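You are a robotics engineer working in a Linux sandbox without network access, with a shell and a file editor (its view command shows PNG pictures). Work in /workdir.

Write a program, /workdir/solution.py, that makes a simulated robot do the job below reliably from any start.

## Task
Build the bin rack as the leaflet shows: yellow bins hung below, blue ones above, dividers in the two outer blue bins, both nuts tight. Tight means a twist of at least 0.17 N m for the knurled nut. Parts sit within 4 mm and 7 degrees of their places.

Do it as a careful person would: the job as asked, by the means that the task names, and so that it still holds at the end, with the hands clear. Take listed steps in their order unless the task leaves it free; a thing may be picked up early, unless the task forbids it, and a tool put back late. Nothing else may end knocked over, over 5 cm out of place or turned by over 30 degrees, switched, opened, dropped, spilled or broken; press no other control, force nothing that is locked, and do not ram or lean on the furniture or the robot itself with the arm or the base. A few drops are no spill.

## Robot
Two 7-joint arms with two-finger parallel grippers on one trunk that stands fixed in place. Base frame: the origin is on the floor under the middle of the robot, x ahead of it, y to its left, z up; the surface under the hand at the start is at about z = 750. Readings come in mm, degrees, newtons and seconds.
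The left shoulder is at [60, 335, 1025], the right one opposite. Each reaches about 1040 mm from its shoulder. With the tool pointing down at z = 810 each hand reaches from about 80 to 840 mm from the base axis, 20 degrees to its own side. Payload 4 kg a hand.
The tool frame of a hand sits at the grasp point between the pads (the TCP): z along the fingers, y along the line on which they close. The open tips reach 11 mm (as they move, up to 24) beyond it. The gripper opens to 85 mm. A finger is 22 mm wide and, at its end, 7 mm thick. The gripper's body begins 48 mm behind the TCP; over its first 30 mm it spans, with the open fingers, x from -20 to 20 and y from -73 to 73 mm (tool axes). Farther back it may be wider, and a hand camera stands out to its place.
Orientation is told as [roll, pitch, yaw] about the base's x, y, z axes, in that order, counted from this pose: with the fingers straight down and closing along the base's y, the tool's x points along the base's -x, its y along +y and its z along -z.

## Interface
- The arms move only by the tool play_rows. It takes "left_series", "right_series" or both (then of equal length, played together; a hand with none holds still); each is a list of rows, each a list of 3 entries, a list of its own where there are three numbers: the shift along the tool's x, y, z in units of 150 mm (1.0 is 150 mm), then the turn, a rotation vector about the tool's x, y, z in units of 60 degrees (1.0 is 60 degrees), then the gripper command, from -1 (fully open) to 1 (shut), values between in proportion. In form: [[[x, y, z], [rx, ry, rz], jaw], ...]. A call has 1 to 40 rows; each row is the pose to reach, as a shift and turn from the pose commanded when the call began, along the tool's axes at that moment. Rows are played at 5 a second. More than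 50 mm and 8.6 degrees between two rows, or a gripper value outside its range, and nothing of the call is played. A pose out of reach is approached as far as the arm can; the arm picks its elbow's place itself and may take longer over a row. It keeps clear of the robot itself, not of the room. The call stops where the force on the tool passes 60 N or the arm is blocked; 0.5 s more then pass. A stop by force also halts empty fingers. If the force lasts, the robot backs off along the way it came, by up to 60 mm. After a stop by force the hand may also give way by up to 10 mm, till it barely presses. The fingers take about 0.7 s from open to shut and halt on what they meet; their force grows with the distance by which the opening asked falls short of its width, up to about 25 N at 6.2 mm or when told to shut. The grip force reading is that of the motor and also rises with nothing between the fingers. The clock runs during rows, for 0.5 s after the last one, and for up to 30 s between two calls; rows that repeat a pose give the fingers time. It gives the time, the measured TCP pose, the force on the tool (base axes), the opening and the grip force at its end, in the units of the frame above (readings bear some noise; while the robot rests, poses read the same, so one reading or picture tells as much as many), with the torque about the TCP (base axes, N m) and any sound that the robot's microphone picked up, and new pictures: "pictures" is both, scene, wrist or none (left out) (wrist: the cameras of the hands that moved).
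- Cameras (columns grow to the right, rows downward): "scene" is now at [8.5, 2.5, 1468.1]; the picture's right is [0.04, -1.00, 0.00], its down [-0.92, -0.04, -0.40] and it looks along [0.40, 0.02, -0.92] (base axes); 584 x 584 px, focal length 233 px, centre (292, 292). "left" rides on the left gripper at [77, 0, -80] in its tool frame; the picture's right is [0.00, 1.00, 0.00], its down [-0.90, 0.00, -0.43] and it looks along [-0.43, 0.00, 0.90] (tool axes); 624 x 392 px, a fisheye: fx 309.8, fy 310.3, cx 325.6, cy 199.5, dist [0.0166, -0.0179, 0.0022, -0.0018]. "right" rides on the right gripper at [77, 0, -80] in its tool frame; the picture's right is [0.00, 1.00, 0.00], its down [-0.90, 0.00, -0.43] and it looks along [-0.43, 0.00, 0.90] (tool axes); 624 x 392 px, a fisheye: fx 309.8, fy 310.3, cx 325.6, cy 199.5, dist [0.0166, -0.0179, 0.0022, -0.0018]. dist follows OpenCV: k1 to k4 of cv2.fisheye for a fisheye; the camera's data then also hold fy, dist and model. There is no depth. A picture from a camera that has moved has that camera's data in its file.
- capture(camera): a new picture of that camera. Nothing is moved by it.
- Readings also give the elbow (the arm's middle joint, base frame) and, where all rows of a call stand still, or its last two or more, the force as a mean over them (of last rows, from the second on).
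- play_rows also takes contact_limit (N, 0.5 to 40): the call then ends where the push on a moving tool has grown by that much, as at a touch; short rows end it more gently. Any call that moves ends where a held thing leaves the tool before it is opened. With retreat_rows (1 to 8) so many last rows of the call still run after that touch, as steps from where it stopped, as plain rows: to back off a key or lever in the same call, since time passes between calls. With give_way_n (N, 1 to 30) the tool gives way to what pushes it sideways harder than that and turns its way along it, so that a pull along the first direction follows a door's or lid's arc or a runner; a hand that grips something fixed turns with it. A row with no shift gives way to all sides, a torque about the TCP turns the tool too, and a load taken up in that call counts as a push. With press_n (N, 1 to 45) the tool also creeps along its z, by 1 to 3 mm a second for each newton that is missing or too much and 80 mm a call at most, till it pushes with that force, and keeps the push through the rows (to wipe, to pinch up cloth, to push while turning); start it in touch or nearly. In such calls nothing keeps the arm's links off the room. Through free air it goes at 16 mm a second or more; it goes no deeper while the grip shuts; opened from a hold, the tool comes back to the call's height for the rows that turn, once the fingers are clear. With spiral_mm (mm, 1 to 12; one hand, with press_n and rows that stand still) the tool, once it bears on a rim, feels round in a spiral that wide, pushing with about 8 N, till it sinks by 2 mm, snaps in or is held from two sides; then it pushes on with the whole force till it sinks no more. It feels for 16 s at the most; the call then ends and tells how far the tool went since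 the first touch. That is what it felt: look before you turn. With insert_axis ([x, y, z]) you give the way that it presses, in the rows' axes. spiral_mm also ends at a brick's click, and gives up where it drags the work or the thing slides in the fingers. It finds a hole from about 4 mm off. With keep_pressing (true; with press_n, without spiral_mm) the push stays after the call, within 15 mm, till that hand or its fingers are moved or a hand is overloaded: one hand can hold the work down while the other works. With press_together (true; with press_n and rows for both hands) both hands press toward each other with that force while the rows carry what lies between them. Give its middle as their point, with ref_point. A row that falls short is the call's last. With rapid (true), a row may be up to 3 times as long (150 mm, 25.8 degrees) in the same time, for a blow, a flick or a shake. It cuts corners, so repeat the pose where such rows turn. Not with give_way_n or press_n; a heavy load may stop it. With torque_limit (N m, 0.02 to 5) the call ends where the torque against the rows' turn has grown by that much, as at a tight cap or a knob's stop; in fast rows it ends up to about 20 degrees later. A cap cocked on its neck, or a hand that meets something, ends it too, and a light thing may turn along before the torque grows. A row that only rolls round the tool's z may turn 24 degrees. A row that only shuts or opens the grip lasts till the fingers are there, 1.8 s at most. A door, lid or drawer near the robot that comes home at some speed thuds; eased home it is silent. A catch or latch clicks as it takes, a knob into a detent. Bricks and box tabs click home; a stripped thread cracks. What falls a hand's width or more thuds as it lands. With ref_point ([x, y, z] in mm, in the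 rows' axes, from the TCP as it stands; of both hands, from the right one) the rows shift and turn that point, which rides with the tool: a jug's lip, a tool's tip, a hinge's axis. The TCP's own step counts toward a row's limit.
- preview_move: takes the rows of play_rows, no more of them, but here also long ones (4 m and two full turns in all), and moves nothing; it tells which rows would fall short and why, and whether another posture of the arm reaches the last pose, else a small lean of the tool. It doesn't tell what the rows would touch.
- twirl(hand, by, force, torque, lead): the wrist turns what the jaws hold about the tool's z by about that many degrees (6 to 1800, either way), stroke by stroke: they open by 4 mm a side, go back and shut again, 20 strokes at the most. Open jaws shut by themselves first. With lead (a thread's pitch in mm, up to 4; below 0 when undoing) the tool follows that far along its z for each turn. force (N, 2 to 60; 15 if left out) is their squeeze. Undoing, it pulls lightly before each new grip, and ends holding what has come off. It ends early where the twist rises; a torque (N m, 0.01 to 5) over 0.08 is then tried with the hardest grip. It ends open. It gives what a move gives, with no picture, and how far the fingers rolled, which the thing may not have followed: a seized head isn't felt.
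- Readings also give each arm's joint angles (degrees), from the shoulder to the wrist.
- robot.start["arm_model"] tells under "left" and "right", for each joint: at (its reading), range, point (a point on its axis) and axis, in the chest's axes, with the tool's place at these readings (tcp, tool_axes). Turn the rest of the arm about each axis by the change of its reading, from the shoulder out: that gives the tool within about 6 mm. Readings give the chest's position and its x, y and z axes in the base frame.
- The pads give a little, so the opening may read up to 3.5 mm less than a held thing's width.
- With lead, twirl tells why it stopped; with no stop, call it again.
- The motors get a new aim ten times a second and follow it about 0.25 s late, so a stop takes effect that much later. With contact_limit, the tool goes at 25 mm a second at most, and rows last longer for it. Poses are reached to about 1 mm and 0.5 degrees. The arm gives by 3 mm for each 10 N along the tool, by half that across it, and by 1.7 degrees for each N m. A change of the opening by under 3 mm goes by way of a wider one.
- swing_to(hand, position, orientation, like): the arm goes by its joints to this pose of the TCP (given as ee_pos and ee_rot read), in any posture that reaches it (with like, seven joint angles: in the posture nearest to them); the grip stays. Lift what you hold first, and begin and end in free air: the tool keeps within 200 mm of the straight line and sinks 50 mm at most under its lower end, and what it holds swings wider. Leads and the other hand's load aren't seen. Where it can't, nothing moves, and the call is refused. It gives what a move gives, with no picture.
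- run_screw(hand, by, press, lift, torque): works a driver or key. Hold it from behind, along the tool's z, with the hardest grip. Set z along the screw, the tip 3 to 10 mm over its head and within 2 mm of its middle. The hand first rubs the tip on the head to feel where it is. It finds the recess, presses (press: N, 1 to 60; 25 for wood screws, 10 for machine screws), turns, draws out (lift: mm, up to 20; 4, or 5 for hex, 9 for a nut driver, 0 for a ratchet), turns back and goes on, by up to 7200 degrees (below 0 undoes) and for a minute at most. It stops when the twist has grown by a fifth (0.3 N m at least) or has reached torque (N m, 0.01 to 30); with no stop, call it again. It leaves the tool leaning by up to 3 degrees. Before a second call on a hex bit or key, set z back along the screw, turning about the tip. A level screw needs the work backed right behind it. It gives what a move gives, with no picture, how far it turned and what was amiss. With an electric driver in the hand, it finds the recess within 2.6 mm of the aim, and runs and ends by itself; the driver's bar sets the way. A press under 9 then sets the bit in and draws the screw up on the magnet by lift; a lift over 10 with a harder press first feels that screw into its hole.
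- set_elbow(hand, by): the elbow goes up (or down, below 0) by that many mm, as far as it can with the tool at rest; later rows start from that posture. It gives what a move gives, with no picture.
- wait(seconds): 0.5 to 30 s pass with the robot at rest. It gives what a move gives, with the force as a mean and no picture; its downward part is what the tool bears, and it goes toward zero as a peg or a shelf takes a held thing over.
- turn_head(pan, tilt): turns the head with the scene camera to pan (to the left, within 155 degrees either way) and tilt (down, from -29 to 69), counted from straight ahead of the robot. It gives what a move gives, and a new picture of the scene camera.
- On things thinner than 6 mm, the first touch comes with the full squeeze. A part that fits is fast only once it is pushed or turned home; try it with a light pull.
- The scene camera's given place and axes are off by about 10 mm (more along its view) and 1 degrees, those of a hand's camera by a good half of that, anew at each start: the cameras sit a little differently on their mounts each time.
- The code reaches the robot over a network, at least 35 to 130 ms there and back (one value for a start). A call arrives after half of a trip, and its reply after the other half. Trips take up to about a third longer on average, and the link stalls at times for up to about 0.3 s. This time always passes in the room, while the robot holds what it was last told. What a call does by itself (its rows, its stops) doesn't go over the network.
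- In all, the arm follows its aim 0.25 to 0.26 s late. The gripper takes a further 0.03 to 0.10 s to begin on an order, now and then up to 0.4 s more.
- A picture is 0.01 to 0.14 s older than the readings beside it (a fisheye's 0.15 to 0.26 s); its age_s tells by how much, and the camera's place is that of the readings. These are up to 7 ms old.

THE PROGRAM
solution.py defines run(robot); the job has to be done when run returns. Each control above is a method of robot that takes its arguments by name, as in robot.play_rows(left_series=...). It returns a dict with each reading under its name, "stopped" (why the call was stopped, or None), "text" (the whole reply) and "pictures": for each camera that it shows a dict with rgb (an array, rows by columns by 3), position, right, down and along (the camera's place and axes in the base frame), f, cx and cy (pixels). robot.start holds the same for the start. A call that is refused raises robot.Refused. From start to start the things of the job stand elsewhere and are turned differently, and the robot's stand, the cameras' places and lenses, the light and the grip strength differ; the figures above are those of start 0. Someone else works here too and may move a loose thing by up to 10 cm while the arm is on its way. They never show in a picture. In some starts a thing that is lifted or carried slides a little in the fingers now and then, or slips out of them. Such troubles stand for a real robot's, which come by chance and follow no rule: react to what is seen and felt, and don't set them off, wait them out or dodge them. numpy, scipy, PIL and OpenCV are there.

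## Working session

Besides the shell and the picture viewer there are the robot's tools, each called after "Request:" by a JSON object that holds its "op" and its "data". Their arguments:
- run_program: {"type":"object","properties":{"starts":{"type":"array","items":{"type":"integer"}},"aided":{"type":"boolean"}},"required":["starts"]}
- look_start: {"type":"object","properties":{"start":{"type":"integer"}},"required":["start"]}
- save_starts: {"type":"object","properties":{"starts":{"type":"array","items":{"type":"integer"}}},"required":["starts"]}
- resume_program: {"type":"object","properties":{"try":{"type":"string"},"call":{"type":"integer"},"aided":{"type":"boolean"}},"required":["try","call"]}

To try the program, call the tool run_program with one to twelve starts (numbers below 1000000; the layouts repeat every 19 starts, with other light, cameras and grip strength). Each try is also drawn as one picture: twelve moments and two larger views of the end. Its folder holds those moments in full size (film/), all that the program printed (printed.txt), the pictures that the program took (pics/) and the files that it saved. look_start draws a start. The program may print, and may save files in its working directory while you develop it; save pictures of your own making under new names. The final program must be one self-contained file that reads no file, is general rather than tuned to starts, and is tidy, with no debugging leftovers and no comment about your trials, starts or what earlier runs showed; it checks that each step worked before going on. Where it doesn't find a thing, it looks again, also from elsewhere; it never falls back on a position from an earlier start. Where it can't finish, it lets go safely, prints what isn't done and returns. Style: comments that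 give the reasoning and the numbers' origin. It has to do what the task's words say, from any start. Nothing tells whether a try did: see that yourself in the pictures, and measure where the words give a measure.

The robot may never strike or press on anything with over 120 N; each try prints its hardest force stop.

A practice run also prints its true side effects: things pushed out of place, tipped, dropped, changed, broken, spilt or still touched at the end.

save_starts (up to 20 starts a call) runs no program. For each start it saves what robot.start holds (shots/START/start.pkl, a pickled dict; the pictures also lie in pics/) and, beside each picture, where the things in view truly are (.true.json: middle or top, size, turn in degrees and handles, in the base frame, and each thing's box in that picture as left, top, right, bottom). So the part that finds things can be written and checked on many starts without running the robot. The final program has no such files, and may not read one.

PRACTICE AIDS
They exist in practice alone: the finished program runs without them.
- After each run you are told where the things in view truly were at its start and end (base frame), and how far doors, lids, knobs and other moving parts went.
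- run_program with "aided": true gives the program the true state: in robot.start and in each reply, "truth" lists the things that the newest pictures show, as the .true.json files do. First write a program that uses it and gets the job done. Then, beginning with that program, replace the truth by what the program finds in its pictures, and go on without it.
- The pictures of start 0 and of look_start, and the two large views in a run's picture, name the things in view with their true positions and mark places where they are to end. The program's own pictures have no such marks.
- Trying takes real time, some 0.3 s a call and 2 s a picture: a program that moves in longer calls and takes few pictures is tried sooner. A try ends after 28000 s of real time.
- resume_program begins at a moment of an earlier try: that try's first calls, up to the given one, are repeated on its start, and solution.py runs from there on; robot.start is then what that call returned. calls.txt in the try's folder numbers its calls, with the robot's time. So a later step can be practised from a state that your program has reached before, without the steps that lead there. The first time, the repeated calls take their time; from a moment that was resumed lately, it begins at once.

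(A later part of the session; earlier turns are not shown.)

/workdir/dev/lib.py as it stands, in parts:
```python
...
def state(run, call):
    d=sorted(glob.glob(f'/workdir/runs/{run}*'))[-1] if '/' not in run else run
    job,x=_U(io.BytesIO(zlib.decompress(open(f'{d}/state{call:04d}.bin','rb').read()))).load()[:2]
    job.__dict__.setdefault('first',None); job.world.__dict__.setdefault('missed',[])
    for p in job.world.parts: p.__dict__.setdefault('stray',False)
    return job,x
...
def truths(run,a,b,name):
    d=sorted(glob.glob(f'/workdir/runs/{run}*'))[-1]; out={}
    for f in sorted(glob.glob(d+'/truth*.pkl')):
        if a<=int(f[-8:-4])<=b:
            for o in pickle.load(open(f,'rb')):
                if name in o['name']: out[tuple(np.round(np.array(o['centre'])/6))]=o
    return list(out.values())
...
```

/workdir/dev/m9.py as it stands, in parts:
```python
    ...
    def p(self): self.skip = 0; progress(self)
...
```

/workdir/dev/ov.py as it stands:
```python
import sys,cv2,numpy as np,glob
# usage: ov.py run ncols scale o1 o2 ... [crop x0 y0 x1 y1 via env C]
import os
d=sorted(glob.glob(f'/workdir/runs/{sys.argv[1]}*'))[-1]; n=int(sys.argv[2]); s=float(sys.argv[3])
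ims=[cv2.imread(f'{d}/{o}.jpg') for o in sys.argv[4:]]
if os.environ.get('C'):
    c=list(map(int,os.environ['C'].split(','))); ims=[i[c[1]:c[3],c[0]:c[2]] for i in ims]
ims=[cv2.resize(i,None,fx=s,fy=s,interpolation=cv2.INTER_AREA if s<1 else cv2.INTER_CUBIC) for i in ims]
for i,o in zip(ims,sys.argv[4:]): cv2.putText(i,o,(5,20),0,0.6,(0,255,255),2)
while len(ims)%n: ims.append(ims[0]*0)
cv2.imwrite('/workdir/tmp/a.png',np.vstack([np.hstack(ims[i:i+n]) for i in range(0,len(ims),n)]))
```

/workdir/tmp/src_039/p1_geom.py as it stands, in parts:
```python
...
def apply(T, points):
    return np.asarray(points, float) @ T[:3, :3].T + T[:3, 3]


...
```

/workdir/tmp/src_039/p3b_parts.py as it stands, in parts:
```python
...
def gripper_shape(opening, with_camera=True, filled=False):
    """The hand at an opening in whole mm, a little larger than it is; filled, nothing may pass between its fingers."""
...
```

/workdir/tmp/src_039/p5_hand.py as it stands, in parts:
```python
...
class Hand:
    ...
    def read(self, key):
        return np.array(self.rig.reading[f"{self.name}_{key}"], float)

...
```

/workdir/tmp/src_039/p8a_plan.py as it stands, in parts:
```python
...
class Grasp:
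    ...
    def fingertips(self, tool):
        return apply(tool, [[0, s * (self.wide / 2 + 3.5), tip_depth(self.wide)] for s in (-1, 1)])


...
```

```bash
cd /workdir; cat src/p8a_plan.py
```

```text
# ----------------------------------------------------------------------------
# Planning: grasps, room and routes
# ----------------------------------------------------------------------------
ARMS_APART = 170.0  # the links are up to 110 mm thick, and the robot picks its elbows' places itself
LITTER = 45.0  # the height of pens, pegs and parts that someone may have moved
STANDOFF = 70.0  # from this far back, the camera has the grasped spot in the middle of its picture


def separation(shape, T, other, other_T, far=30.0):
    """The gap between two shapes, up to far: wherever convex solids meet, an edge of one is in the other."""
    relative = inverse(T) @ other_T
    least = far
    for a, b, move in ((shape, other, relative), (other, shape, inverse(relative))):
        middle = apply(move, b.middle)
        if np.linalg.norm(middle - np.clip(middle, a.low, a.high)) > b.radius + far:
            return far
        points = apply(move, b.points)
        points = points[((points > a.low - far) & (points < a.high + far)).all(1)]
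        if len(points):
            least = min(least, a.distance(points).min())
    return least


class Grasp:
    """A way to hold a part: the tool's pose in the part's frame, and the openings that go with it."""

    def __init__(self, contact, closing, approach, width, depth, play, cost):
        axes = np.c_[np.cross(closing, approach), closing, approach]
        self.pose = pose(np.add(contact, approach * (depth - tip_depth(width))), axes)
        self.width, self.depth, self.cost = width, depth, cost
        self.wide, self.loose = round(min(width + 2 * play, 85)), round(width + 5)

    def fingertips(self, tool):
        return apply(tool, [[0, s * (self.wide / 2 + 3.5), tip_depth(self.wide)] for s in (-1, 1)])


def pinches(contact, closing, approach, width, depths, leans=(0, 15, 30), cost=0.0, plays=(9, 4)):
    """Grasps of one spot: leaning about the closing line, with the tips so deep beyond the spot."""
    return [Grasp(contact, flip * closing, turn(*(angle * closing)) @ approach, width, depth, play,
                  cost + 0.03 * abs(angle) + 0.5 * i + 0.7 * j)
            for angle in sorted({s * a for a in leans for s in (-1, 1)}) for flip in (-1, 1)
            for i, depth in enumerate(depths) for j, play in enumerate(plays)]


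def all_grasps():
    """Each kind's grasps; those that cost 3 or more serve to pick up what has fallen over."""
    grasps = {kind: [] for kind in ("bin", "rail", "sign", "sleeve", "nut", "divider")}
    grasps["bin"] += pinches((0, 35.9, 32), Y, -Z, 9.6, (18, 9))  # hook and back wall together
    grasps["bin"] += pinches((0, 8, 33), X, -Z, 53.8, (22, 14, 6, 2), cost=0.3)
    grasps["bin"] += pinches((0, 0, 10), X, Z, 53.8, (12,), cost=3)
    grasps["bin"] += pinches((0, -22, 16), X, Y, 53.8, (10,), cost=3)
    grasps["bin"] += pinches((0, 20, 16), X, -Y, 53.8, (10,), cost=3)
    for s in (-1, 1):
        grasps["bin"] += pinches((s * 25.6, 17.5, 32), X, -Z, BIN_WALL, (20, 8), (0,), 1.0, (5,))
        grasps["bin"] += pinches((s * 25.6, -23, 29), X, -Z, BIN_WALL, (16, 8), (0, 15, 30), 1.5, (5,))
        grasps["bin"] += pinches((s * 16, 24, 19.7), Z, -s * X, 39.4, (8,), (0, 20), 3)
        for x in (-34, 34):
            grasps["rail"] += pinches((x, 0, 17.8), Z, s * Y, 35.6, (6, 4), (0,), 3)
        for x in (-119.5, 119.5):
            grasps["sign"] += pinches((x, 0, 13.25), Z, s * Y, 7.9, (5, 3), (0,), 3, (6,))
        grasps["divider"] += pinches((0, 0, 14), X, s * Y, 46.4, (0.9,), (0,), 3)
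    # On a side wall the pads have to miss the ribs and the lip, even when they are a little off.
    grasps["bin"] = [grasp for grasp in grasps["bin"] if all(
        separation(gripper_shape(round(grasp.width) + 2), grasp.pose @ pose(off * X), SHAPES["bin"], np.eye(4)) > 0
        for off in (-1.5, 1.5))]
    for x in (0, -25, 25, -50, 50):
        grasps["rail"] += pinches((x, 0, 26), Y, -Z, 3.2, (19, 11, 6), cost=abs(x) / 30)
        grasps["sign"] += pinches((x, 0, 40), Y, -Z, 3.4, (19, 13, 7), cost=abs(x) / 30)
    grasps["sleeve"] += pinches((0, 0, 24), Y, -Z, 19.6, (15, 8, 3), (0, 30, 40, 50), plays=(12, 5))
    grasps["sleeve"] += pinches((0, 0, 24), Y, -Z, 19.6, (8, 3), (8, 17), 1, (5,))
    grasps["sleeve"] += pinches((0, 0, 20), Y, -Z, 19.6, (2,), (50, 90), 3)
    grasps["nut"] += pinches((0, 0, 15), Y, -Z, 24, (11, 5), (0,), plays=(12, 5))
    grasps["nut"] += pinches((0, 0, 15), Y, -Z, 24, (7, 3.5), (15, 25), 0.5, (12, 5))
    grasps["nut"] += pinches((0, 0, 4), Y, Z, 15.8, (3,), (0, 15), 3)
    grasps["nut"] += pinches((0, 0, -2), Y, X, 15.8, (6,), (0,), 3)
    grasps["divider"] += pinches((0, 0, 37), Y, -Z, 2.8, (23, 18, 9), plays=(7,))
    grasps["divider"] += pinches((0, 0, 43), X, -Z, 21.8, (2,), (0, 20), 2, (6,))
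    return grasps


def spare_grasps():
    """For a part that lies where the usual grasps find no room: from every side, with little play."""
    def all_round(contact, closing, width, depths, cost=3.0):
        return [grasp for angle in range(0, 360, 15) for grasp in pinches(
            contact, closing, turn(*(angle * closing)) @ np.roll(closing, 1), width, depths, (0,), cost, (6, 3))]

    def by_corner(spot, closing, width):
        """On the rim of a divider that lies flat, where a leaning pad comes down with its corner alone."""
        grasps = []
        for down, angle in itertools.product((Y, -Y), range(-45, 46, 15)):
            approach = turn(*(angle * closing)) @ down
            edge = np.cross(closing, approach)
            tip = np.add(spot, 0.9 * down - 11 * np.sign(round(edge @ down, 3)) * edge)
            grasps += pinches(tip, closing, approach, width, (0,), (0,), 3 + abs(angle) / 20, (6, 3))
        return grasps

    grasps = {"bin": all_round((0, 28, 19.7), Z, 39.4, (4,), 4) + pinches((0, -39.4, 17), Y, -Z, BIN_WALL, (3,), cost=4),
              "rail": [], "sign": [],
              "sleeve": pinches((0, 0, 18), Z, X, 35.7, (2, -3), (0,), 3, (6, 3)),
              "nut": all_round((0, 0, 15), Y, 24, (5, 2)),
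              "divider": all_round((0, 0, 20), Y, 2.8, (-2, -9)) + by_corner((0, 0, 41), X, 21.8)}
    for y, z in ((0, 20), (22, 30), (22, 9), (-20, 9), (-18, 28)):
        grasps["bin"] += all_round((0, y, z), X, 53.8, (6,))
    for s in (-1, 1):
        for x in (34 * s, 102 * s):
            grasps["rail"] += all_round((x, 0, 17.8), Y, 3.2, (0, -8)) + all_round((x, 0, 17.8), Z, 35.6, (3,))
        grasps["sign"] += all_round((s * 119.5, 0, 13.25), Z, 7.9, (2,)) + all_round((s * 60, 0, 30), Z, 42, (2,))
        grasps["sleeve"] += all_round((0, 0, 18 + 8 * s), Y, 19.6, (4, 1))
        grasps["divider"] += by_corner((0, 0, 17 + 8 * s), X, 46.4) + by_corner((17 * s, 0, 17), Z, 34)
    grasps["divider"] += by_corner((0, 0, 23.65), Z, 47.3)
    return grasps


GRASPS, SPARE_GRASPS = all_grasps(), spare_grasps()
SYMMETRIES = {"bin": [np.eye(4)],
              "nut": [pose(rotation=turn(z=a)) for a in range(0, 360, 15)],
              "sleeve": [pose([0, 0, z], turn(x=over) @ turn(z=a))
                         for z, over in ((0, 0), (35.7, 180)) for a in range(0, 360, 15)],
              **{kind: [np.eye(4), pose(rotation=turn(z=180))] for kind in ("rail", "sign", "divider")}}


def can_share(part, first, second, symmetry):
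    """Whether a second hand can come to a part that the first one holds, and the first can then leave."""
    giver, taker = first.pose, symmetry @ second.pose
    opened = gripper_shape(second.wide)
    return (all(separation(gripper_shape(first.loose), backed(giver, d), opened, backed(taker, e)) > 2.5
                for d, e in ((0, 0), (0, 15), (0, 35), (15, 0), (35, 0)))
            and all(separation(opened, backed(taker, d), part.shape, np.eye(4)) > 0.3 for d in (0, 15)))


# at, to: the part's poses, among its symmetric ones, where the hand takes it and where it puts it
Move = collections.namedtuple("Move", "cost hand grasp at to")
# take and put are the same move, or else the part changes hands at one of the meetings
Errand = collections.namedtuple("Errand", "cost part take put place meetings symmetry", defaults=((), None))
# Where two hands may meet: before the chest, at a lean of up to 90 degrees.
MEETINGS = np.array([pose(spot, turn(z=azimuth) @ turn(y=dip) @ turn(z=roll) @ DOWN)
                     for spot in itertools.product((420, 520), (-90, 0, 90), (890, 950, 1020))
                     for azimuth in range(0, 360, 30) for dip in range(15, 91, 15) for roll in range(0, 360, 15)])


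class World:
    """What is known to be where."""

    def __init__(self):
        self.parts, self.clutter = [], np.zeros((0, 3))
        self.grid = self.bare = None  # a map of the free table
        # The holds that went wrong lately, and where fingertips then met something or nothing.
        self.failed, self.missed = [], []

    def room(self, shape, T, ignore=()):
        """The gap between a shape and the nearest thing, up to 30 mm."""
        least = min([30.0] + [separation(shape, T, p.shape, p.pose) for p in self.parts if p not in ignore])
        points = apply(inverse(T), self.clutter)
        points = points[((points > shape.low - 40) & (points < shape.high + 40)).all(1)]
        # The clutter's points lie loosely on its surface, so it gets 10 mm more.
        return min(least, shape.distance(points).min() - 10) if len(points) else least

    def hand_cost(self, part, T, grasp, taking):
        """What speaks against the hand's way in (taking) or out at a part at T; inf if it is barred."""
        tool = T @ grasp.pose
        gripper = gripper_shape(grasp.wide if taking else grasp.loose)
        ground = apply(T, part.shape.corners)[:, 2].min() if taking else TABLE_Z
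        tips = apply(tool, gripper_shape(round(grasp.width)).corners)[:, 2]
        if tips.min() < min(ground, GROUNDS[1]) + 0.4:
            return np.inf
        ways = [(gripper, backed(tool, d)) for d in (0, 15, 35, STANDOFF)]
        if taking and min(separation(shape, at, part.shape, T) for shape, at in ways[:2]) < 0.3:
            return np.inf
        if not (taking and part.stray):  # that may also be drawn out aslant
            ways += [(gripper_shape(round(grasp.width)), shifted(tool, h * UP)) for h in (20, 50, 90)]
        # A hung bin is located by its rail and a divider by its holder, so the fingers may come close to those.
        guide = {("bin", False): "rail", ("divider", True): "holder"}.get((part.kind, taking))
        guides = [p for p in self.parts if p.kind == guide and (p.placed or taking)]
        least = 30.0
        for shape, at in ways:
            least = min(least, self.room(shape, at, [part] + guides))
            if min([least] + [separation(shape, at, p.shape, p.pose) for p in guides]) < 1.2:
                return np.inf
        misses = sum(np.linalg.norm(grasp.fingertips(tool)[:, None] - tips, axis=2).min() < 8 for tips in self.missed)
        return 0.4 * max(0.0, 7 - least) + 0.04 * max(0.0, 20 - least) + 2 * misses

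    def way_out(self, hand):
        """The direction in which a load comes free: straight up, unless it has fallen under something."""
        part, gripper = hand.load, hand.body.shape

        def scraping(way):
            return 8 * (1 - way[2]) + sum(max(0.0, 2 - self.room(shape, shifted(T, distance * way), [part]))
                                          for shape, T in ((part.shape, part.pose), (gripper, hand.tool))
                                          for distance in range(7, 57, 7))

        on_post = part.kind in ROUND + LONG and self.room(part.shape, part.pose, [part]) < -2.5
        if on_post or not part.stray:
            return UP
        slants = [turn(z=a) @ turn(y=slant) @ UP for a in range(0, 360, 45) for slant in (25, 55)]
        return min([UP, -hand.tool[:3, 2]] + slants, key=scraping)

    def stances(self, hand, part, T, grasp, rise):
        """A part at T looks the same turned by its symmetries: those poses with their cost in reach."""
        poses = np.array([T @ S for S in SYMMETRIES[part.kind]])
        tools = poses @ grasp.pose
        steep = tools[:, 2, 2] < -0.55
        if not steep.any():
            return []
        poses, tools = poses[steep], tools[steep]
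        margin = np.min([reach_margin(hand.name, T)
                         for T in (tools, shifted(tools, rise * UP), backed(tools, STANDOFF))], axis=0)
        costs = 0.12 * np.maximum(0, 25 - margin) + 0.3 * np.maximum(0, 14 - margin)
        return sorted([(c, P) for c, P, m in zip(costs, poses, margin) if m > 7], key=lambda pair: pair[0])

    def best_stance(self, stances, part, grasp, taking):
        best = (np.inf, None)
        for cost, T in stances:
            if cost >= best[0]:
                break
            best = min(best, (cost + self.hand_cost(part, T, grasp, taking), T), key=lambda pair: pair[0])
        return best

    def can_take(self, holds, part):
        return any(self.best_stance(self.stances(hand, part, part.pose, grasp, 45), part, grasp, True)[0] < np.inf
                   for hand, grasp in holds)

    def moves(self, holds, part, source, place):
        """Ways to take a part at source and put it in a place with one of the holds (hand, grasp), best first.

        Either end may be None.  With both given, the search stops once the best way is known.
        """
        options, free = [], [(0.0, None)]
        for hand, grasp in holds:
            take = free if source is None else self.stances(hand, part, source, grasp, 45)
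            put = take and (self.stances(hand, part, place.pose, grasp, place.rise) if place else free)
            if put:
                cost = grasp.cost + self.failed.count((hand, grasp))
                options.append((cost + take[0][0] + put[0][0], cost, hand, grasp, take, put))
        moves = []
        for least, cost, hand, grasp, take, put in sorted(options, key=lambda option: option[0]):
            if source is not None and place and moves and least >= moves[0].cost:
                break
            take_cost, at = take[0] if take is free else self.best_stance(take, part, grasp, True)
            if take_cost < np.inf:
                put_cost, to = put[0] if put is free else self.best_stance(put, part, grasp, False)
                if put_cost < np.inf:
                    moves.append(Move(cost + take_cost + put_cost, hand, grasp, at, to))
                    moves.sort(key=lambda move: move.cost)
        return moves

    def direct(self, holds, part, source, place):
        moves = self.moves(holds, part, source, place)
        return Errand(moves[0].cost, part, moves[0], moves[0], place) if moves else None

    def relay(self, takes, part, place):
        """An errand on which one hand passes the part to the other in the air, or None."""
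        hands = {take.hand.rig.other(take.hand) for take in takes}
        puts = self.moves(itertools.product(hands, GRASPS[part.kind]), part, None, place)
        pairs = [(take, put) for take in takes for put in puts if take.hand is not put.hand]
        for take, put in sorted(pairs, key=lambda pair: pair[0].cost + pair[1].cost):
            for S in SYMMETRIES[part.kind][::3 if part.kind in ROUND else 1]:
                if can_share(part, take.grasp, put.grasp, S):
                    meetings = self.meetings(part, take, put, S)
                    if meetings:
                        return Errand(take.cost + put.cost + 3, part, take, put, place, meetings, S)
        return None

    def meetings(self, part, take, put, symmetry):
        """Poses of the giving tool, best first, at which both arms have the part well within reach."""
        poses = MEETINGS @ inverse(take.grasp.pose)
        takers = poses @ symmetry @ put.grasp.pose
        margin = np.min([reach_margin(hand.name, backed(tools, d))
                         for hand, tools in ((take.hand, MEETINGS), (put.hand, takers)) for d in (0, STANDOFF)], axis=0)
        # Low, so that a fall is short, and with both hands from above.
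        costs = -np.minimum(margin, 30) + 0.05 * poses[:, 2, 3] + 15 * np.maximum(MEETINGS[:, 2, 2], takers[:, 2, 2])
        found, gripper = [], gripper_shape(60)
        for i in np.argsort(np.where(margin > 14, costs, np.inf))[:min(300, (margin > 14).sum())]:
            bodies = [(part.shape, poses[i])] + [(gripper, backed(T[i], d)) for T in (MEETINGS, takers) for d in (0, STANDOFF)]
            if (arms_apart(take.hand.name, MEETINGS[i:i + 1], put.hand.name, takers[i])[0] > 130
                    and all(apply(T, shape.corners)[:, 2].min() > TABLE_Z + 60 and self.room(shape, T, [part]) > 28
                            for shape, T in bodies)):
                found.append(MEETINGS[i])
                if len(found) == 5:
                    break
        return found

    def bare_spots(self, part, attitude):
        """Poses on free table, those first that both hands reach best."""
        nearest = min(p.middle[0] for p in self.parts)  # the floor beyond the table's edge looks bare too
        spots = np.array([(x, y, 0) for x in np.arange(nearest, 700, 12) for y in range(-560, 561, 12)])
        under, ranked = part.shape.points[::4] - part.shape.middle, []
        span = 360 // len(SYMMETRIES[part.kind]) if attitude[2, 2] == 1 else 360
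        for R in (turn(z=yaw) @ attitude for yaw in range(0, span, 30)):
            free = self.bare[self.grid.cells(spots[:, None] + under @ R.T)].min(1) > 0.7
            T = resting(part.kind, R, *-(R @ part.shape.middle)[:2], TABLE_Z)
            ranked += [shifted(T, spot) for spot in spots[free]]
        chosen = []
        for T in sorted(ranked, key=lambda T: np.linalg.norm(apply(T, part.shape.middle)[:2] - [450, 0])):
            if all(gap(T, other)[0] > 50 or gap(T, other)[1] > 70 for other in chosen):
                if self.room(part.shape, T, [part]) > 14:
                    chosen.append(T)
                    yield T

    def routes(self, hand, goal):
        """Ways for a hand and its load to goal, each as three strings of poses: up, across and down.

        The way across is as low as things allow, so that what slips out does not fall far.
        """
        start, load, other = hand.aim, [hand.load] if hand.load else [], hand.rig.other(hand).body
        bodies = [(gripper_shape(round(max(hand.opening, hand.order)), filled=True), np.eye(4))]
        bodies += [(part.shape, hand.grip) for part in load]

        def room(tool):
            placed = [(shape, tool @ T) for shape, T in bodies]
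            return min(min(self.room(shape, T, load), separation(shape, T, other.shape, other.pose),
                           apply(T, shape.corners)[:, 2].min() - TABLE_Z - LITTER) for shape, T in placed)

        def upright(a, b):
            return blend(a, b, np.linspace(0, 1, 2 + int(gap(a, b)[0] / 12)))

        straight = sweep(hand.name, start, goal, 40)
        run = np.cumsum([0] + [distance + angle for distance, angle in map(gap, straight, straight[1:])])
        # Only near its ends, where the hand is slow, may a way come closer to things; a load may slide down.
        first, last = (min(room(T) - 1, 8) for T in (start, goal))
        needs = np.minimum(np.minimum(first + 0.3 * run, last + 0.3 * (run[-1] - run)), 26 if load else 18)
        margin = min(4, reach_margin(hand.name, start[None])[0] - 1)
        apart = min(ARMS_APART - 20, hand.apart(start[None])[0] - 5)
        inward = unit((shoulder(hand.name) - straight[20, :3, 3]) * [1, 1, 0])
        for bow in (0, 60, -60, 130):
            across = [shifted(T, bow * np.sin(np.pi * s) * inward) for T, s in zip(straight, np.linspace(0, 1, 41))]
            lifts = [next((h for h in range(0, 300, 12) if room(shifted(T, h * UP)) >= need), 300)
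                     for T, need in zip(across, needs)]
            lifts = np.max(lifts - (run[:, None] - run) ** 2 / 80, axis=1)  # rounded off over each obstacle
            across = np.array([shifted(T, h * UP) for T, h in zip(across, lifts)])
            legs = upright(start, across[0]), across, upright(across[-1], goal)
            poses = np.concatenate(legs)
            if (reach_margin(hand.name, poses).min() > margin and hand.apart(poses).min() > apart
                    and all(room(T) >= need for leg, wanted in zip(legs, (first, 0.6 * needs - 4, last))
                            for T, need in zip(leg, np.broadcast_to(wanted, len(leg))))):
                yield legs

    def lookouts(self, hand, holds, distance):
        """Poses from which the hand's camera sees the other hand's load from the side, best first.

        holds: the poses that the other hand will take meanwhile; the first is the one to look at.
        """
        other, angles = hand.rig.other(hand), list(itertools.product(range(0, 360, 15), (22, 32, 45)))
        part, spot = other.load, holds[0][:3, 3]
        axes = [tool_axes(yaw, dip - 65) for yaw, dip in angles]  # the camera looks 25 degrees off the tool's z
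        tools = np.array([pose(spot - R @ (distance * MOUNT[:3, 2] + MOUNT[:3, 3]), R) for R in axes])
        looks, margin = tools[:, :3, :3] @ MOUNT[:3, 2], reach_margin(hand.name, tools)
        # The holding camera cannot tell what moves in the plane between the pads: look across that.
        costs = (4 * (1 - np.abs(looks @ other.tool[:3, 1])) + 0.08 * np.maximum(0, 30 - margin)
                 + 0.001 * np.linalg.norm(tools[:, :3, 3] - hand.aim[:3, 3], axis=1))
        possible = np.all([margin > 10] + [hand.apart(tools, T) > ARMS_APART for T in holds], 0)
        gripper, holder, found = gripper_shape(10), other.body, []
        points = apply(holds[0] @ other.grip, part.shape.points[::3])
        for cost, T in sorted(zip(costs[possible], tools[possible]), key=lambda pair: pair[0]):
            if (apply(T, gripper.corners)[:, 2].min() > TABLE_Z + 50 and self.room(gripper, T, [part]) > 22
                    and all(separation(gripper, T, holder.shape, hold) > 22
                            and separation(gripper, T, part.shape, hold @ other.grip) > 22 for hold in holds)):
                eyes = apply(T, MOUNT[:3, 3]) + 0 * points
                hidden = np.any([p.shape.crosses(apply(inverse(p.pose), points), apply(inverse(p.pose), eyes))
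                                 for p in self.parts + [holder] if p is not part], axis=0)
                found.append((cost + 3 * hidden.mean(), T))
                if len(found) == 12:
                    break
        return sorted(found, key=lambda pair: pair[0])
```

```bash
cd /workdir; export OMP_NUM_THREADS=1; python dev/ov.py 038_start55 2 0.5 o056 o057 o058 o068; grep -E "down|PLAN" runs/038_start55/dev.txt | tail -14 | cut -c1-170; cat src/p5_hand.py
```

```text
#229 t608 PLAN sleeve [561 -255 759] L20/50=3.4
#236 t658 down STOP 12 touch e [0.2 0.4 -0. -0.1 0.1 0.2] F [-0.2 -0.1 -1.1] M [0.03 -0.02 0.03] w 44.1
#250 t693 PLAN sleeve [561 -255 759] R36/90>L20/0->STATION[452 88 750]=6.0
#257 t742 down STOP 12 touch e [-0.1 0.3 -0. -0.1 -0.1 0.2] F [-0.1 0.1 -0.3] M [0.02 0.04 -0.02] w 48.0
#269 t784 PLAN sleeve [561 -255 758] L20/50=5.4
#276 t834 down STOP 12 touch e [1. 0.2 -0. 0.1 -0. -0.1] F [0.7 0. -0.1] M [-0.02 -0.05 -0. ] w 44.4
#290 t870 PLAN sleeve [561 -255 759] L20/50=6.1
#297 t922 down STOP 11 touch e [-0.1 -0.1 0. 0. -0. 0.2] F [0.6 -0.3 -0.6] M [0.01 0.03 0.02] w 27.6
#311 t951 PLAN sleeve [561 -255 759] L20/50=8.1
#318 t1005 down STOP 11 touch e [0.7 0.6 -0. -0. 0.1 0.1] F [0.6 -0.3 -0.3] M [-0.03 -0.06 0.01] w 27.6
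#334 t1059 PLAN sleeve [561 -256 758] L20/50=11.4
#341 t1112 down STOP 13 touch e [-1. -0.7 0. -0.2 -0.1 0. ] F [-0.2 -0.7 -0.2] M [0.01 0.02 -0.01] w 44.4
#355 t1141 PLAN sleeve [561 -255 759] L20/50=10.1
#362 t1192 down STOP 10 touch e [0.8 -0.6 0. 0.2 -0.1 0. ] F [0.9 -0.2 0.6] M [0.01 0.07 -0.01] w 27.4


# ----------------------------------------------------------------------------
# Hands: playing rows and taking pictures
# ----------------------------------------------------------------------------
# The arm lands on steps of 1 mm and 0.5 degrees; this is the variance of such rounding.
ROUNDING = np.diag([1.0] * 3 + [0.25] * 3) / 12


class Setback(Exception):
    """A step did not go as planned; the job looks again and tries anew."""

    def __init__(self, reason, part=None):
        super().__init__(reason)
        self.part = part  # the part whose place is no longer known


def paced(poses, speed):
    """Rows along a string of close poses that set off and arrive gently, at most speed mm and speed / 5 degrees."""
    run = np.cumsum([0] + [max(distance, 5 * angle, 1e-6) for distance, angle in map(gap, poses, poses[1:])])
    s = np.linspace(0, 1, 1 + int(np.ceil(1.5 * run[-1] / speed)))[1:]  # the top speed is 1.5 times the mean
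    places = np.interp(run[-1] * s * s * (3 - 2 * s), run, np.arange(len(poses)))
    before = np.minimum(places.astype(int), len(poses) - 2)
    return [blend(poses[i], poses[i + 1], [place - i])[0] for i, place in zip(before, places)]


def line(start, goal, step):
    """Evenly spaced poses up to goal, at most step mm and step / 2 degrees apart."""
    distance, angle = gap(start, goal)
    count = int(np.ceil(max(distance, 2 * angle, 1e-3) / step))
    return blend(start, goal, np.arange(1, count + 1) / count)


class Hand:
    def __init__(self, rig, name):
        self.rig, self.name = rig, name
        self.mount = MOUNT
        self.offsets = []  # between the tool as the pictures tell it and as the readings do
        self.order = self.opening  # the opening last asked for
        self.load = self.grip = self.grasp = None  # the part held, its pose in the tool's frame, and how
        self.tries = 0  # how often the load was brought to its place anew
        self.lose_aim()

    def read(self, key):
        return np.array(self.rig.reading[f"{self.name}_{key}"], float)

    @property
    def opening(self):
        return float(self.read("gripper_width"))

    @property
    def wrench(self):
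        """Force and torque on the tool; the force as a mean, where the last call ended at rest."""
        mean = f"{self.name}_mean force" in self.rig.reading
        return np.r_[self.read("mean force" if mean else "force"), self.read("moment")]

    def told_pose(self):
        roll, pitch, yaw = self.read("ee_rot")
        return pose(self.read("ee_pos"), tool_axes(yaw, pitch, roll))

    @property
    def tool(self):
        """The tool's pose, in the same frame as everything that its camera measures."""
        told, offset = self.told_pose(), np.mean(self.offsets[-20:] or [np.zeros(6)], axis=0)
        return pose(told[:3, 3] + offset[:3], turn(*offset[3:]) @ told[:3, :3])

    @property
    def body(self):
        return Part("hand", self.tool, shape=gripper_shape(round(max(self.opening, self.order))))

    def apart(self, tools, other_tool=None):
        """How near this arm comes to the other one at each pose."""
        other = self.rig.other(self)
        other_tool = other.tool if other_tool is None else other_tool
        return arms_apart(self.name, tools, other.name, other_tool, other.read("elbow"))

    @property
    def astray(self):
        """The robot picks the elbow's place; over many rows it wanders, even across the shoulder's top."""
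        angles, elbow = self.read("joint angles"), arm_points(self.name, self.tool[None])[1][0]
        return min(angles[1], angles[5]) < 0 or np.linalg.norm(self.read("elbow") - elbow) > 130

    def raise_elbow(self):
        low = arm_points(self.name, self.tool[None])[1][0, 2] - self.read("elbow")[2]
        if low > 20:
            self.rig.call("set_elbow", hand=self.name, by=float(low))

    def can_follow(self, path):
        """The robot's own word on whether the arm gets through these poses."""
        chosen = np.array(path)[np.linspace(0, len(path) - 1, min(len(path), 40)).round().astype(int)]
        reply = self.rig.call("preview_move", **{f"{self.name}_series": self.rows(chosen)})
        return f"{self.name} hand would fall short" not in reply

    def view(self):
        """The picture that came with the last reading."""
        view = View(self.rig.reading["pictures"][self.name], self.opening, self.mount)
        view.hand, view.bodies = self, [self.rig.other(self).body]
        told = self.told_pose()
        self.offsets.append(np.r_[view.tool[:3, 3] - told[:3, 3], turn_vector(view.tool[:3, :3] @ told[:3, :3].T)])
        return view

    # Rows count from the commanded pose, which no reading gives.  So it is carried along
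    # as the aim, with its covariance, and each reading in free air corrects it a little.
    def lose_aim(self):
        self.aim, self.doubt = self.tool, 12 * ROUNDING

    def follow(self, path, touched):
        """Moves the aim to the path's end, or after a touch to where on it the tool stands."""
        aim, unsure = path[-1], np.zeros(6)
        if touched:
            legs = zip([self.aim, *path], path)
            places = [(T, b[:3, 3] - a[:3, 3]) for a, b in legs for T in blend(a, b, np.linspace(0, 1, 9))]
            tool = self.tool
            aim, step = min(places, key=lambda place: np.hypot(*gap(place[0], tool)))
            unsure[:3] = 2 * unit(step)
        lever = np.eye(6)
        lever[:3, 3:] = np.radians(np.cross(np.eye(3), aim[:3, 3] - self.aim[:3, 3])).T
        self.aim, self.doubt = aim, lever @ self.doubt @ lever.T + 0.1 * ROUNDING + np.outer(unsure, unsure)
        if np.linalg.norm(self.read("force")) < 2.5 and np.linalg.norm(self.read("moment")) < 0.15:
            tool = self.tool
            miss = np.r_[tool[:3, 3] - aim[:3, 3], turn_vector(tool[:3, :3] @ aim[:3, :3].T)]
            if np.abs(miss).max() > 4:
                self.lose_aim()
                return
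            gain = self.doubt @ np.linalg.inv(self.doubt + 1.5 * ROUNDING)
            self.aim, self.doubt = nudged(aim, gain @ miss, aim[:3, 3]), self.doubt - gain @ self.doubt

    def rows(self, poses):
        jaw, rows, last = float(np.clip(1 - self.order / 42.5, -1, 1)), [], np.zeros(3)
        for step in inverse(self.aim) @ poses:
            short = turn_vector(step)  # beyond half a turn, the vector has to go on growing
            last = min(short, short - 360 * unit(short), key=lambda vector: np.linalg.norm(vector - last))
            rows.append([(step[:3, 3] / 150).tolist(), (last / 60).tolist(), jaw])
        return rows

    def way(self, goal, speed=40.0):
        """Rows straight to goal."""
        return paced(sweep(self.name, self.aim, goal), speed)

    def play(self, path, **options):
        return self.rig.play({self: path}, **options)

    def set_opening(self, opening, **options):
        self.order = opening
        return self.play([self.aim], **options)

    @property
    def holds(self):
        """The pads give, so a held part reads up to 3.5 mm thin; empty fingers shut to nothing."""
        return self.opening > max(self.grasp.width - 5, 1.2)

    def look(self):
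        """A new picture; two rows of rest, since a picture is a quarter second older than its pose."""
        self.play([self.aim], rest=1, picture=True)
        return self.view()


class Rig:
    """The robot with its newest reading."""

    def __init__(self, robot):
        self.robot, self.reading = robot, robot.start
        self.left, self.right = Hand(self, "left"), Hand(self, "right")
        self.hands = (self.left, self.right)

    def other(self, hand):
        return self.left if hand is self.right else self.right

    def call(self, control, **arguments):
        try:
            reply = getattr(self.robot, control)(**arguments)
        except self.robot.Refused as refusal:
            raise Setback(f"{control} was refused: {refusal}") from None
        if "time_s" in reply:
            self.reading = {key: value for key, value in self.reading.items() if "mean" not in key} | dict(reply)
        return reply

    def play(self, paths, rest=0, picture=False, **options):
        """Leads each hand through its poses; gives the reason if a call ended early."""
        count = max(len(path) for path in paths.values()) + rest
        paths = {hand: np.array(path)[np.minimum(np.arange(count), len(path) - 1)] for hand, path in paths.items()}
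        done, stop = 0, None
        while done < count and not stop:
            # A call takes 40 rows, and a rotation vector is unambiguous below half a turn.
            end = min(done + 40, count)
            for hand, path in paths.items():
                end = min([end] + [i for i in range(done + 1, end) if gap(hand.aim, path[i])[1] > 165])
            series = {f"{hand.name}_series": hand.rows(path[done:end]) for hand, path in paths.items()}
            if picture and end == count:
                options["pictures"] = "wrist"
            reply = self.call("play_rows", **series, **options)
            stop = reply["stopped"] or ("out of reach" if "out of reach" in reply["text"] else None)
            touched = bool(stop) and "as was asked" in reply["text"]
            for hand, path in paths.items():
                if (stop and not touched) or "press_n" in options or "give_way_n" in options:
                    hand.lose_aim()
                else:
                    hand.follow(path[done:end], touched)
                if hand.load:
                    hand.load.pose = hand.tool @ hand.grip
                    if "left the tool" in (stop or "") or not hand.holds:
                        part, hand.load = hand.load, None
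                        raise Setback(f"the {part} slipped out of the fingers", part)
            done = end
        return stop
```

View /workdir/tmp/a.png

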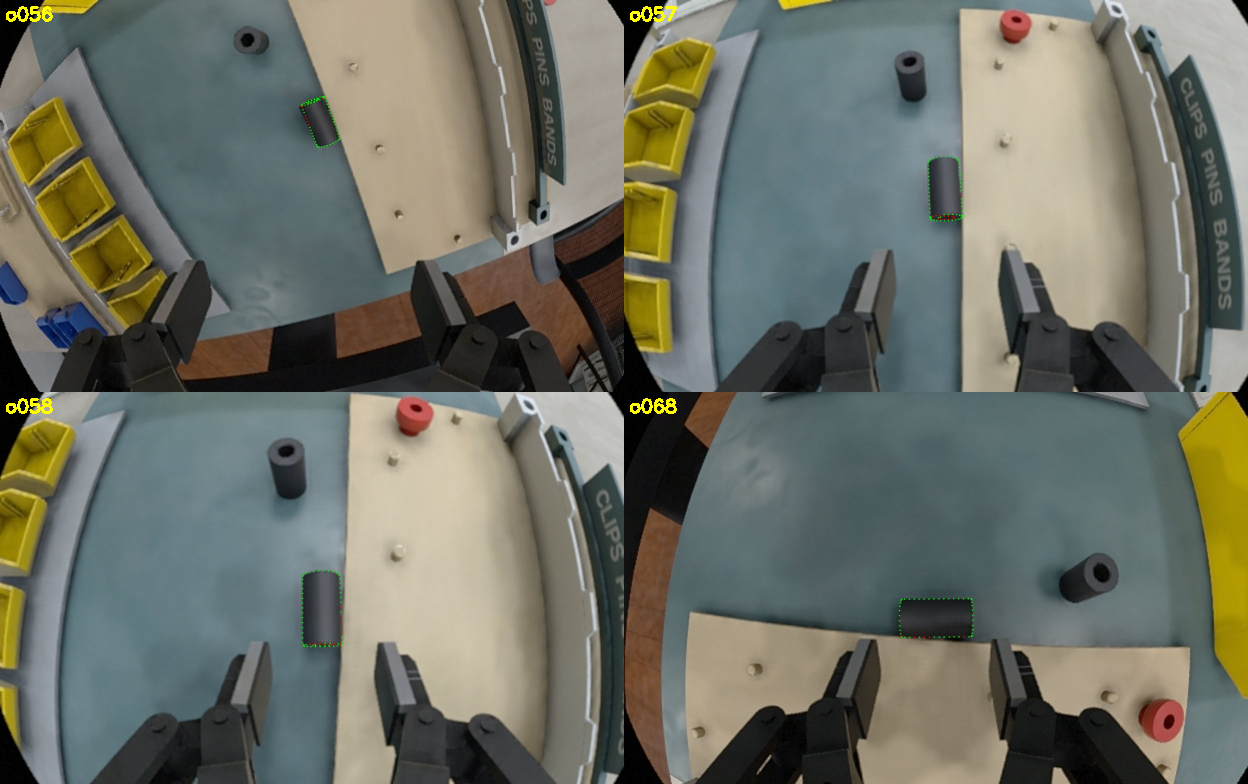

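```bash
cd /workdir; export OMP_NUM_THREADS=1; cat tmp/foot.txt; cat > dev/t_tips.py <<'E'
exec(open('/workdir/dev/lib.py').read())
run=sys.argv[1]
for c in map(int,sys.argv[2:]):
    job,_=state(run,c); p=job.setback.part if hasattr(job.setback,'part') else None
    for h in job.rig.hands:
        if h.aim[2,3]<830:
            g=h.grasp
            low=apply(h.aim,gripper_shape(round(h.order)).corners); low=low[np.argsort(low[:,2])[:4]]
            print(c,h.name,'order',h.order,'w',g.width,'depth',g.depth,'tips',g.fingertips(h.aim).round(1).tolist(),'lowest',low[:,2].round(1),'z axis',h.aim[:3,2],'part',p and p.middle)
E
python dev/t_tips.py 038_start55 236 257 276 297 318 341 362;  python dev/t_tips.py 038_start49 667 687 706 723 744; grep -v '^~' runs/038_start49/dev.txt | cut -c1-200 | sed -n '/#648 .*INDUCED/,$p' | grep -E "divider|down|shut" | head -50
```

```text
035_start30 skip list index out of range
036_start30 skip list index out of range
037_start20 good [(0, '0.71 0.79')] bad score 0.41 posts 0.23 model off 0.8
236 left order 44 w 19.6 depth 3 tips [[548.3, -229.5, 763.4], [552.2, -280.4, 763.6]] lowest [756.3 756.3 756.6 756.6] z axis [ 0.64  0.04 -0.77] part [ 560.54 -254.01  758.3 ]
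257 right order 48 w 35.7 depth 2 tips [[534.4, -260.7, 764.1], [589.3, -256.5, 764.0]] lowest [757.5 757.5 757.6 757.6] z axis [-0.05  0.58 -0.81] part [ 561.54 -254.79  758.94]
276 left order 44 w 19.6 depth 3 tips [[549.0, -229.4, 763.9], [553.0, -280.2, 763.1]] lowest [756.1 756.2 756.9 757. ] z axis [ 0.63  0.06 -0.77] part [ 561.02 -253.8   757.7 ]
297 left order 28 w 19.6 depth 2 tips [[555.7, -272.2, 764.4], [553.5, -237.3, 765.3]] lowest [756.7 756.9 757.6 757.8] z axis [ 0.69  0.06 -0.72] part [ 561.82 -254.08  759.58]
318 left order 28 w 19.6 depth 2 tips [[550.9, -237.8, 766.3], [553.7, -272.6, 764.3]] lowest [756.4 756.8 758.4 758.8] z axis [ 0.7   0.1  -0.71] part [ 560.43 -253.83  758.71]
341 left order 44 w 19.6 depth 3 tips [[554.0, -280.4, 763.2], [550.3, -229.6, 763.2]] lowest [756.2 756.2 756.3 756.3] z axis [ 0.63  0.04 -0.78] part [ 560.81 -254.01  758.72]
667 left order 0 w 34 depth 0 tips [[712.0, 76.0, 783.2], [762.1, 93.4, 783.7]] lowest [773.9 774.  774.  774. ] z axis [ 0.24 -0.66 -0.71] part [733.89  75.   773.28]
687 left order 0 w 47.3 depth 0 tips [[771.3, 58.3, 766.4], [707.5, 41.6, 765.4]] lowest [753.8 754.  754.  754.1] z axis [ 0.22 -0.8  -0.56] part [738.44  54.28 756.28]
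706 left order 0 w 47.3 depth 0 tips [[743.0, 49.7, 763.1], [808.8, 54.4, 763.0]] lowest [753.5 753.5 753.5 753.5] z axis [ 0.03 -0.46 -0.89] part [775.43  60.81 756.85]
723 left order 46 w 34 depth 0 tips [[759.2, 83.6, 775.7], [812.1, 87.8, 775.8]] lowest [768.1 768.1 768.2 768.2] z axis [ 0.06 -0.69 -0.72] part [780.87  61.59 756.68]
744 left order 0 w 34 depth 0 tips [[812.8, 72.3, 760.6], [760.0, 67.7, 761.0]] lowest [751.4 751.5 751.5 751.5] z axis [ 0.05 -0.68 -0.73] part [780.88  60.19 756.87]
#648 t1436 INDUCED divider [668 30 946] 8/22
#648 t1436 SETBACK the divider slipped out of the fingers
#662 t1461 refit divider [532.1 -75.8 843.5] d [0.23 0.78 1.63 -0.66 0.15 -0.18] 0.37 seen 109 o165
#662 t1461 on rack divider [533.3 -75.4 856.7] d [1.4 1.31 14.82 0.11 -1.51 1.19] 0.14 seen 236 o166
#662 t1461 review divider 0.83 254.80 2.02 1.67
#662 t1461 found divider [756.5 81.1 773.4] d [0. 0. 0. 0. 0. 0.] 0.57 seen 494 o167
#662 t1461 PLAN divider [734 73 773] L34/90->TAKE ONLY=5.2
#664 t1480 refit divider [756.4 82.6 773.6] d [-0.07 -0.34 -0.01 -0.02 -0.11 0.01] 0.66 seen 70 o168
#665 t1483 refit divider [756.2 82.7 773.5] d [0.11 -0.21 0.12 -0. -0.11 -0.03] 0.65 seen 140 o169
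#667 t1488 shut 0.00 34 e [0.4 -0.5 0. -0.2 -0.1 0. ] F [0.2 0.7 0.4] M [-0.01 0.02 0.03] w 0.0
#667 t1488 SETBACK the grip on the divider reads 0.0 mm
#682 t1520 refit divider [532.6 -77.1 842. ] d [0.19 -0.61 0.28 0.43 0.17 -0.12] 0.24 seen 27 o172
#682 t1520 on rack divider [537. -76.3 858.9] d [4.58 -0.39 17.18 1.32 -6.28 -4.62] 0.08 seen 65 o173
#682 t1520 review divider 0.81 218.54 1.80 1.09
#682 t1520 found divider [761.4 60.5 756.8] d [0. 0. 0. 0. 0. 0.] 0.73 seen 515 o174
#682 t1520 PLAN divider [738 54 756] L47/90>R22/0->STATION[598 -60 841]=12.2
#684 t1532 refit divider [761.3 60.4 756.8] d [-0.04 0.05 -0. 0.03 0.08 -0.09] 0.80 seen 85 o175
#685 t1535 refit divider [761.3 60.3 756.7] d [0.08 -0.17 0.04 0.05 -0.08 -0.11] 0.81 seen 169 o176
#687 t1540 shut 0.00 47.30 e [0.8 -1.8 -1.6 0.2 0.3 0.1] F [2.9 -1. -2.5] M [0.05 0.03 0.08] w 0.0
#687 t1540 SETBACK the grip on the divider reads 0.0 mm
#701 t1566 refit divider [530.3 -75.9 841.8] d [-1.58 1.11 0.34 0.05 0.06 0.23] 0.55 seen 40 o179
#701 t1566 on rack divider [535.3 -75.5 864.8] d [3.25 0.88 23.37 3.75 -5.13 -1.99] 0.28 seen 90 o180
#701 t1566 review divider 0.81 244.92 2.26 1.50
#701 t1566 found divider [799. 61.6 756.7] d [0. 0. 0. 0. 0. 0.] 0.65 seen 549 o181
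#701 t1566 PLAN divider [775 59 756] L47/90->TAKE ONLY=4.7
#703 t1588 refit divider [798.9 62.8 757. ] d [-0.07 0.12 0. -0.04 -0.02 -0.08] 0.82 seen 59 o182
#704 t1590 refit divider [799. 62.5 756.8] d [0.25 -0.19 -0.09 0.13 -0.14 -0.03] 0.80 seen 116 o183
#706 t1595 shut 0.10 47.30 e [-1.1 0.7 -3.1 -0.2 0.2 0. ] F [-1.4 0.1 -3.2] M [0.04 0.01 0. ] w 0.1
#706 t1595 SETBACK the grip on the divider reads 0.1 mm
#719 t1623 refit divider [532.4 -76.1 840.7] d [0.36 0.33 -1.23 -0.8 0.34 0.25] 0.28 seen 36 o186
#719 t1623 on rack divider [534. -76. 869.] d [1.88 0.8 27.05 2.43 -1.9 -6.9 ] 0.06 seen 41 o187
#719 t1623 review divider 0.83 203.94 1.73 1.35
#719 t1623 found divider [804.4 61.9 757.4] d [0. 0. 0. 0. 0. 0.] 0.66 seen 393 o188
#719 t1623 PLAN divider [780 59 757] L34/90->TAKE ONLY=4.7
#721 t1633 refit divider [804.4 63.8 756.8] d [-0.11 0.02 0.01 -0.07 -0.05 -0.02] 0.91 seen 42 o189
#722 t1635 refit divider [804.4 63.5 756.7] d [0.27 -0.1 0.03 -0.17 -0.33 -0.03] 0.86 seen 78 o190
#723 t1637 down STOP 7 (touch e [-0.5 0.2 -0. 0.1 -0.1 0.1] F [-1. -1.2 -0. ] M [0. 0.08 0.01] w 46.3
#723 t1637 SETBACK the fingers met something at the divider
#738 t1669 refit divider [531.7 -78.2 842.7] d [-0.68 -1.35 1.03 -0.22 0.67 0.08] 0.59 seen 15 o193
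#738 t1669 on rack divider [531.9 -77.6 844.1] d [-0.39 -0.77 2.36 -0.02 1.04 0.92] 0.00 seen 0 o194
#738 t1669 review divider 0.80 209.49 1.72 1.54
#738 t1669 found divider [804.3 61.7 757.1] d [0. 0. 0. 0. 0. 0.] 0.68 seen 532 o195
#738 t1669 PLAN divider [780 59 757] L34/90->TAKE ONLY=6.7
#741 t1684 refit divider [804.4 62.4 756.5] d [0.01 -0.19 0.01 0.02 0.03 -0.01] 0.90 seen 85 o196
#742 t1686 refit divider [804.4 62.2 756.7] d [0.2 0.16 -0.06 0.07 -0.07 -0.03] 0.84 seen 159 o197
#744 t1691 shut 0.00 34 e [1.2 0.7 -0.6 0. -0. -0. ] F [1.2 1.2 -2.7] M [-0.01 0.03 -0.02] w 0.0
#744 t1691 SETBACK the grip on the divider reads 0.0 mm
#758 t1717 refit divider [531.6 -75.9 839.6] d [-0.28 0.83 -1.5 -0.51 -0.53 0.04] 0.41 seen 36 o200
#758 t1717 on rack divider [534.2 -73.6 863. ] d [2.73 3.06 21.78 3. -1.16 -0.77] 0.29 seen 91 o201
#758 t1717 review divider 0.73 261.05 2.45 1.44Traceback (most recent call last):
  File "/workdir/dev/t_tips.py", line 4, in <module>
    job,_=state(run,c); p=job.setback.part if hasattr(job.setback,'part') else None
          ~~~~~^^^^^^^
  File "<string>", line 39, in state
FileNotFoundError: [Errno 2] No such file or directory: '/workdir/runs/038_start55/state0362.bin'
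```

```bash
cd /workdir; export OMP_NUM_THREADS=1; python dev/ov.py 038_start49 3 0.34 o167 o168 o169 o174 o176 o183 o190 o195 o197; cat tmp/foot.txt; python - <<'E'
exec(open('/workdir/dev/lib.py').read())
for o in truths('038_start49',649,790,'divider'): print(o)
print()
for o in truths('038_start54',611,810,'divider'): print(o)
E
```

```text
035_start30 skip list index out of range
036_start30 skip list index out of range
037_start20 good [(0, '0.71 0.79')] bad score 0.41 posts 0.23 model off 0.8
037_start21 good [(0, '0.71 0.74')] bad score 0.53 posts 0.27 model off 1.5
{'name': 'bin divider', 'centre': [730.0, -29.0, 867.0], 'size': [47.0, 3.0, 48.0], 'yaw': 14.0, 'tilt': 4, 'foot_top_z': [843.0, 891.0]}
{'name': 'bin divider', 'centre': [735.0, 73.0, 773.0], 'size': [47.0, 3.0, 48.0], 'yaw': -81.0, 'tilt': 90, 'foot_top_z': [750.0, 797.0]}
{'name': 'bin divider', 'centre': [739.0, 55.0, 756.0], 'size': [47.0, 3.0, 48.0], 'yaw': -76.0, 'tilt': 90, 'foot_top_z': [750.0, 763.0]}
{'name': 'bin divider', 'centre': [759.0, 56.0, 759.0], 'size': [47.0, 3.0, 48.0], 'yaw': -79.0, 'tilt': 103, 'foot_top_z': [747.0, 771.0]}
{'name': 'bin divider', 'centre': [776.0, 60.0, 757.0], 'size': [47.0, 3.0, 48.0], 'yaw': -86.0, 'tilt': 90, 'foot_top_z': [750.0, 764.0]}
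{'name': 'bin divider', 'centre': [781.0, 60.0, 757.0], 'size': [47.0, 3.0, 48.0], 'yaw': -85.0, 'tilt': 90, 'foot_top_z': [750.0, 764.0]}
{'name': 'bin divider', 'centre': [791.0, 56.0, 757.0], 'size': [47.0, 3.0, 48.0], 'yaw': -105.0, 'tilt': 90, 'foot_top_z': [750.0, 764.0]}
{'name': 'bin divider', 'centre': [798.0, 56.0, 751.0], 'size': [47.0, 3.0, 48.0], 'yaw': -103.0, 'tilt': 90, 'foot_top_z': [750.0, 753.0]}

{'name': 'bin divider', 'centre': [614.0, 146.0, 782.0], 'size': [47.0, 3.0, 48.0], 'yaw': -92.0, 'tilt': 1, 'foot_top_z': [758.0, 806.0]}
{'name': 'bin divider', 'centre': [628.0, -50.0, 751.0], 'size': [47.0, 3.0, 48.0], 'yaw': -94.0, 'tilt': 90, 'foot_top_z': [750.0, 753.0]}
{'name': 'bin divider', 'centre': [615.0, 147.0, 837.0], 'size': [47.0, 3.0, 48.0], 'yaw': -92.0, 'tilt': 1, 'foot_top_z': [813.0, 861.0]}
{'name': 'bin divider', 'centre': [531.0, 29.0, 928.0], 'size': [47.0, 3.0, 48.0], 'yaw': -90.0, 'tilt': 2, 'foot_top_z': [904.0, 952.0]}
{'name': 'bin divider', 'centre': [531.0, 28.0, 912.0], 'size': [47.0, 3.0, 48.0], 'yaw': -89.0, 'tilt': 3, 'foot_top_z': [888.0, 937.0]}
{'name': 'bin divider', 'centre': [531.0, 28.0, 905.0], 'size': [47.0, 3.0, 48.0], 'yaw': -89.0, 'tilt': 3, 'foot_top_z': [881.0, 930.0]}
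{'name': 'bin divider', 'centre': [531.0, 28.0, 897.0], 'size': [47.0, 3.0, 48.0], 'yaw': -89.0, 'tilt': 3, 'foot_top_z': [872.0, 921.0]}
{'name': 'bin divider', 'centre': [532.0, 27.0, 902.0], 'size': [47.0, 3.0, 48.0], 'yaw': -89.0, 'tilt': 3, 'foot_top_z': [877.0, 926.0]}
{'name': 'bin divider', 'centre': [532.0, 28.0, 900.0], 'size': [47.0, 3.0, 48.0], 'yaw': -89.0, 'tilt': 3, 'foot_top_z': [875.0, 924.0]}
{'name': 'bin divider', 'centre': [531.0, 29.0, 895.0], 'size': [47.0, 3.0, 48.0], 'yaw': -90.0, 'tilt': 3, 'foot_top_z': [870.0, 919.0]}
{'name': 'bin divider', 'centre': [532.0, 29.0, 894.0], 'size': [47.0, 3.0, 48.0], 'yaw': -89.0, 'tilt': 3, 'foot_top_z': [870.0, 919.0]}
{'name': 'bin divider', 'centre': [532.0, 29.0, 878.0], 'size': [47.0, 3.0, 48.0], 'yaw': -89.0, 'tilt': 3, 'foot_top_z': [854.0, 903.0]}
{'name': 'bin divider', 'centre': [532.0, 28.0, 869.0], 'size': [47.0, 3.0, 48.0], 'yaw': -90.0, 'tilt': 3, 'foot_top_z': [844.0, 893.0]}
{'name': 'bin divider', 'centre': [532.0, 28.0, 867.0], 'size': [47.0, 3.0, 48.0], 'yaw': -89.0, 'tilt': 4, 'foot_top_z': [843.0, 891.0]}
```

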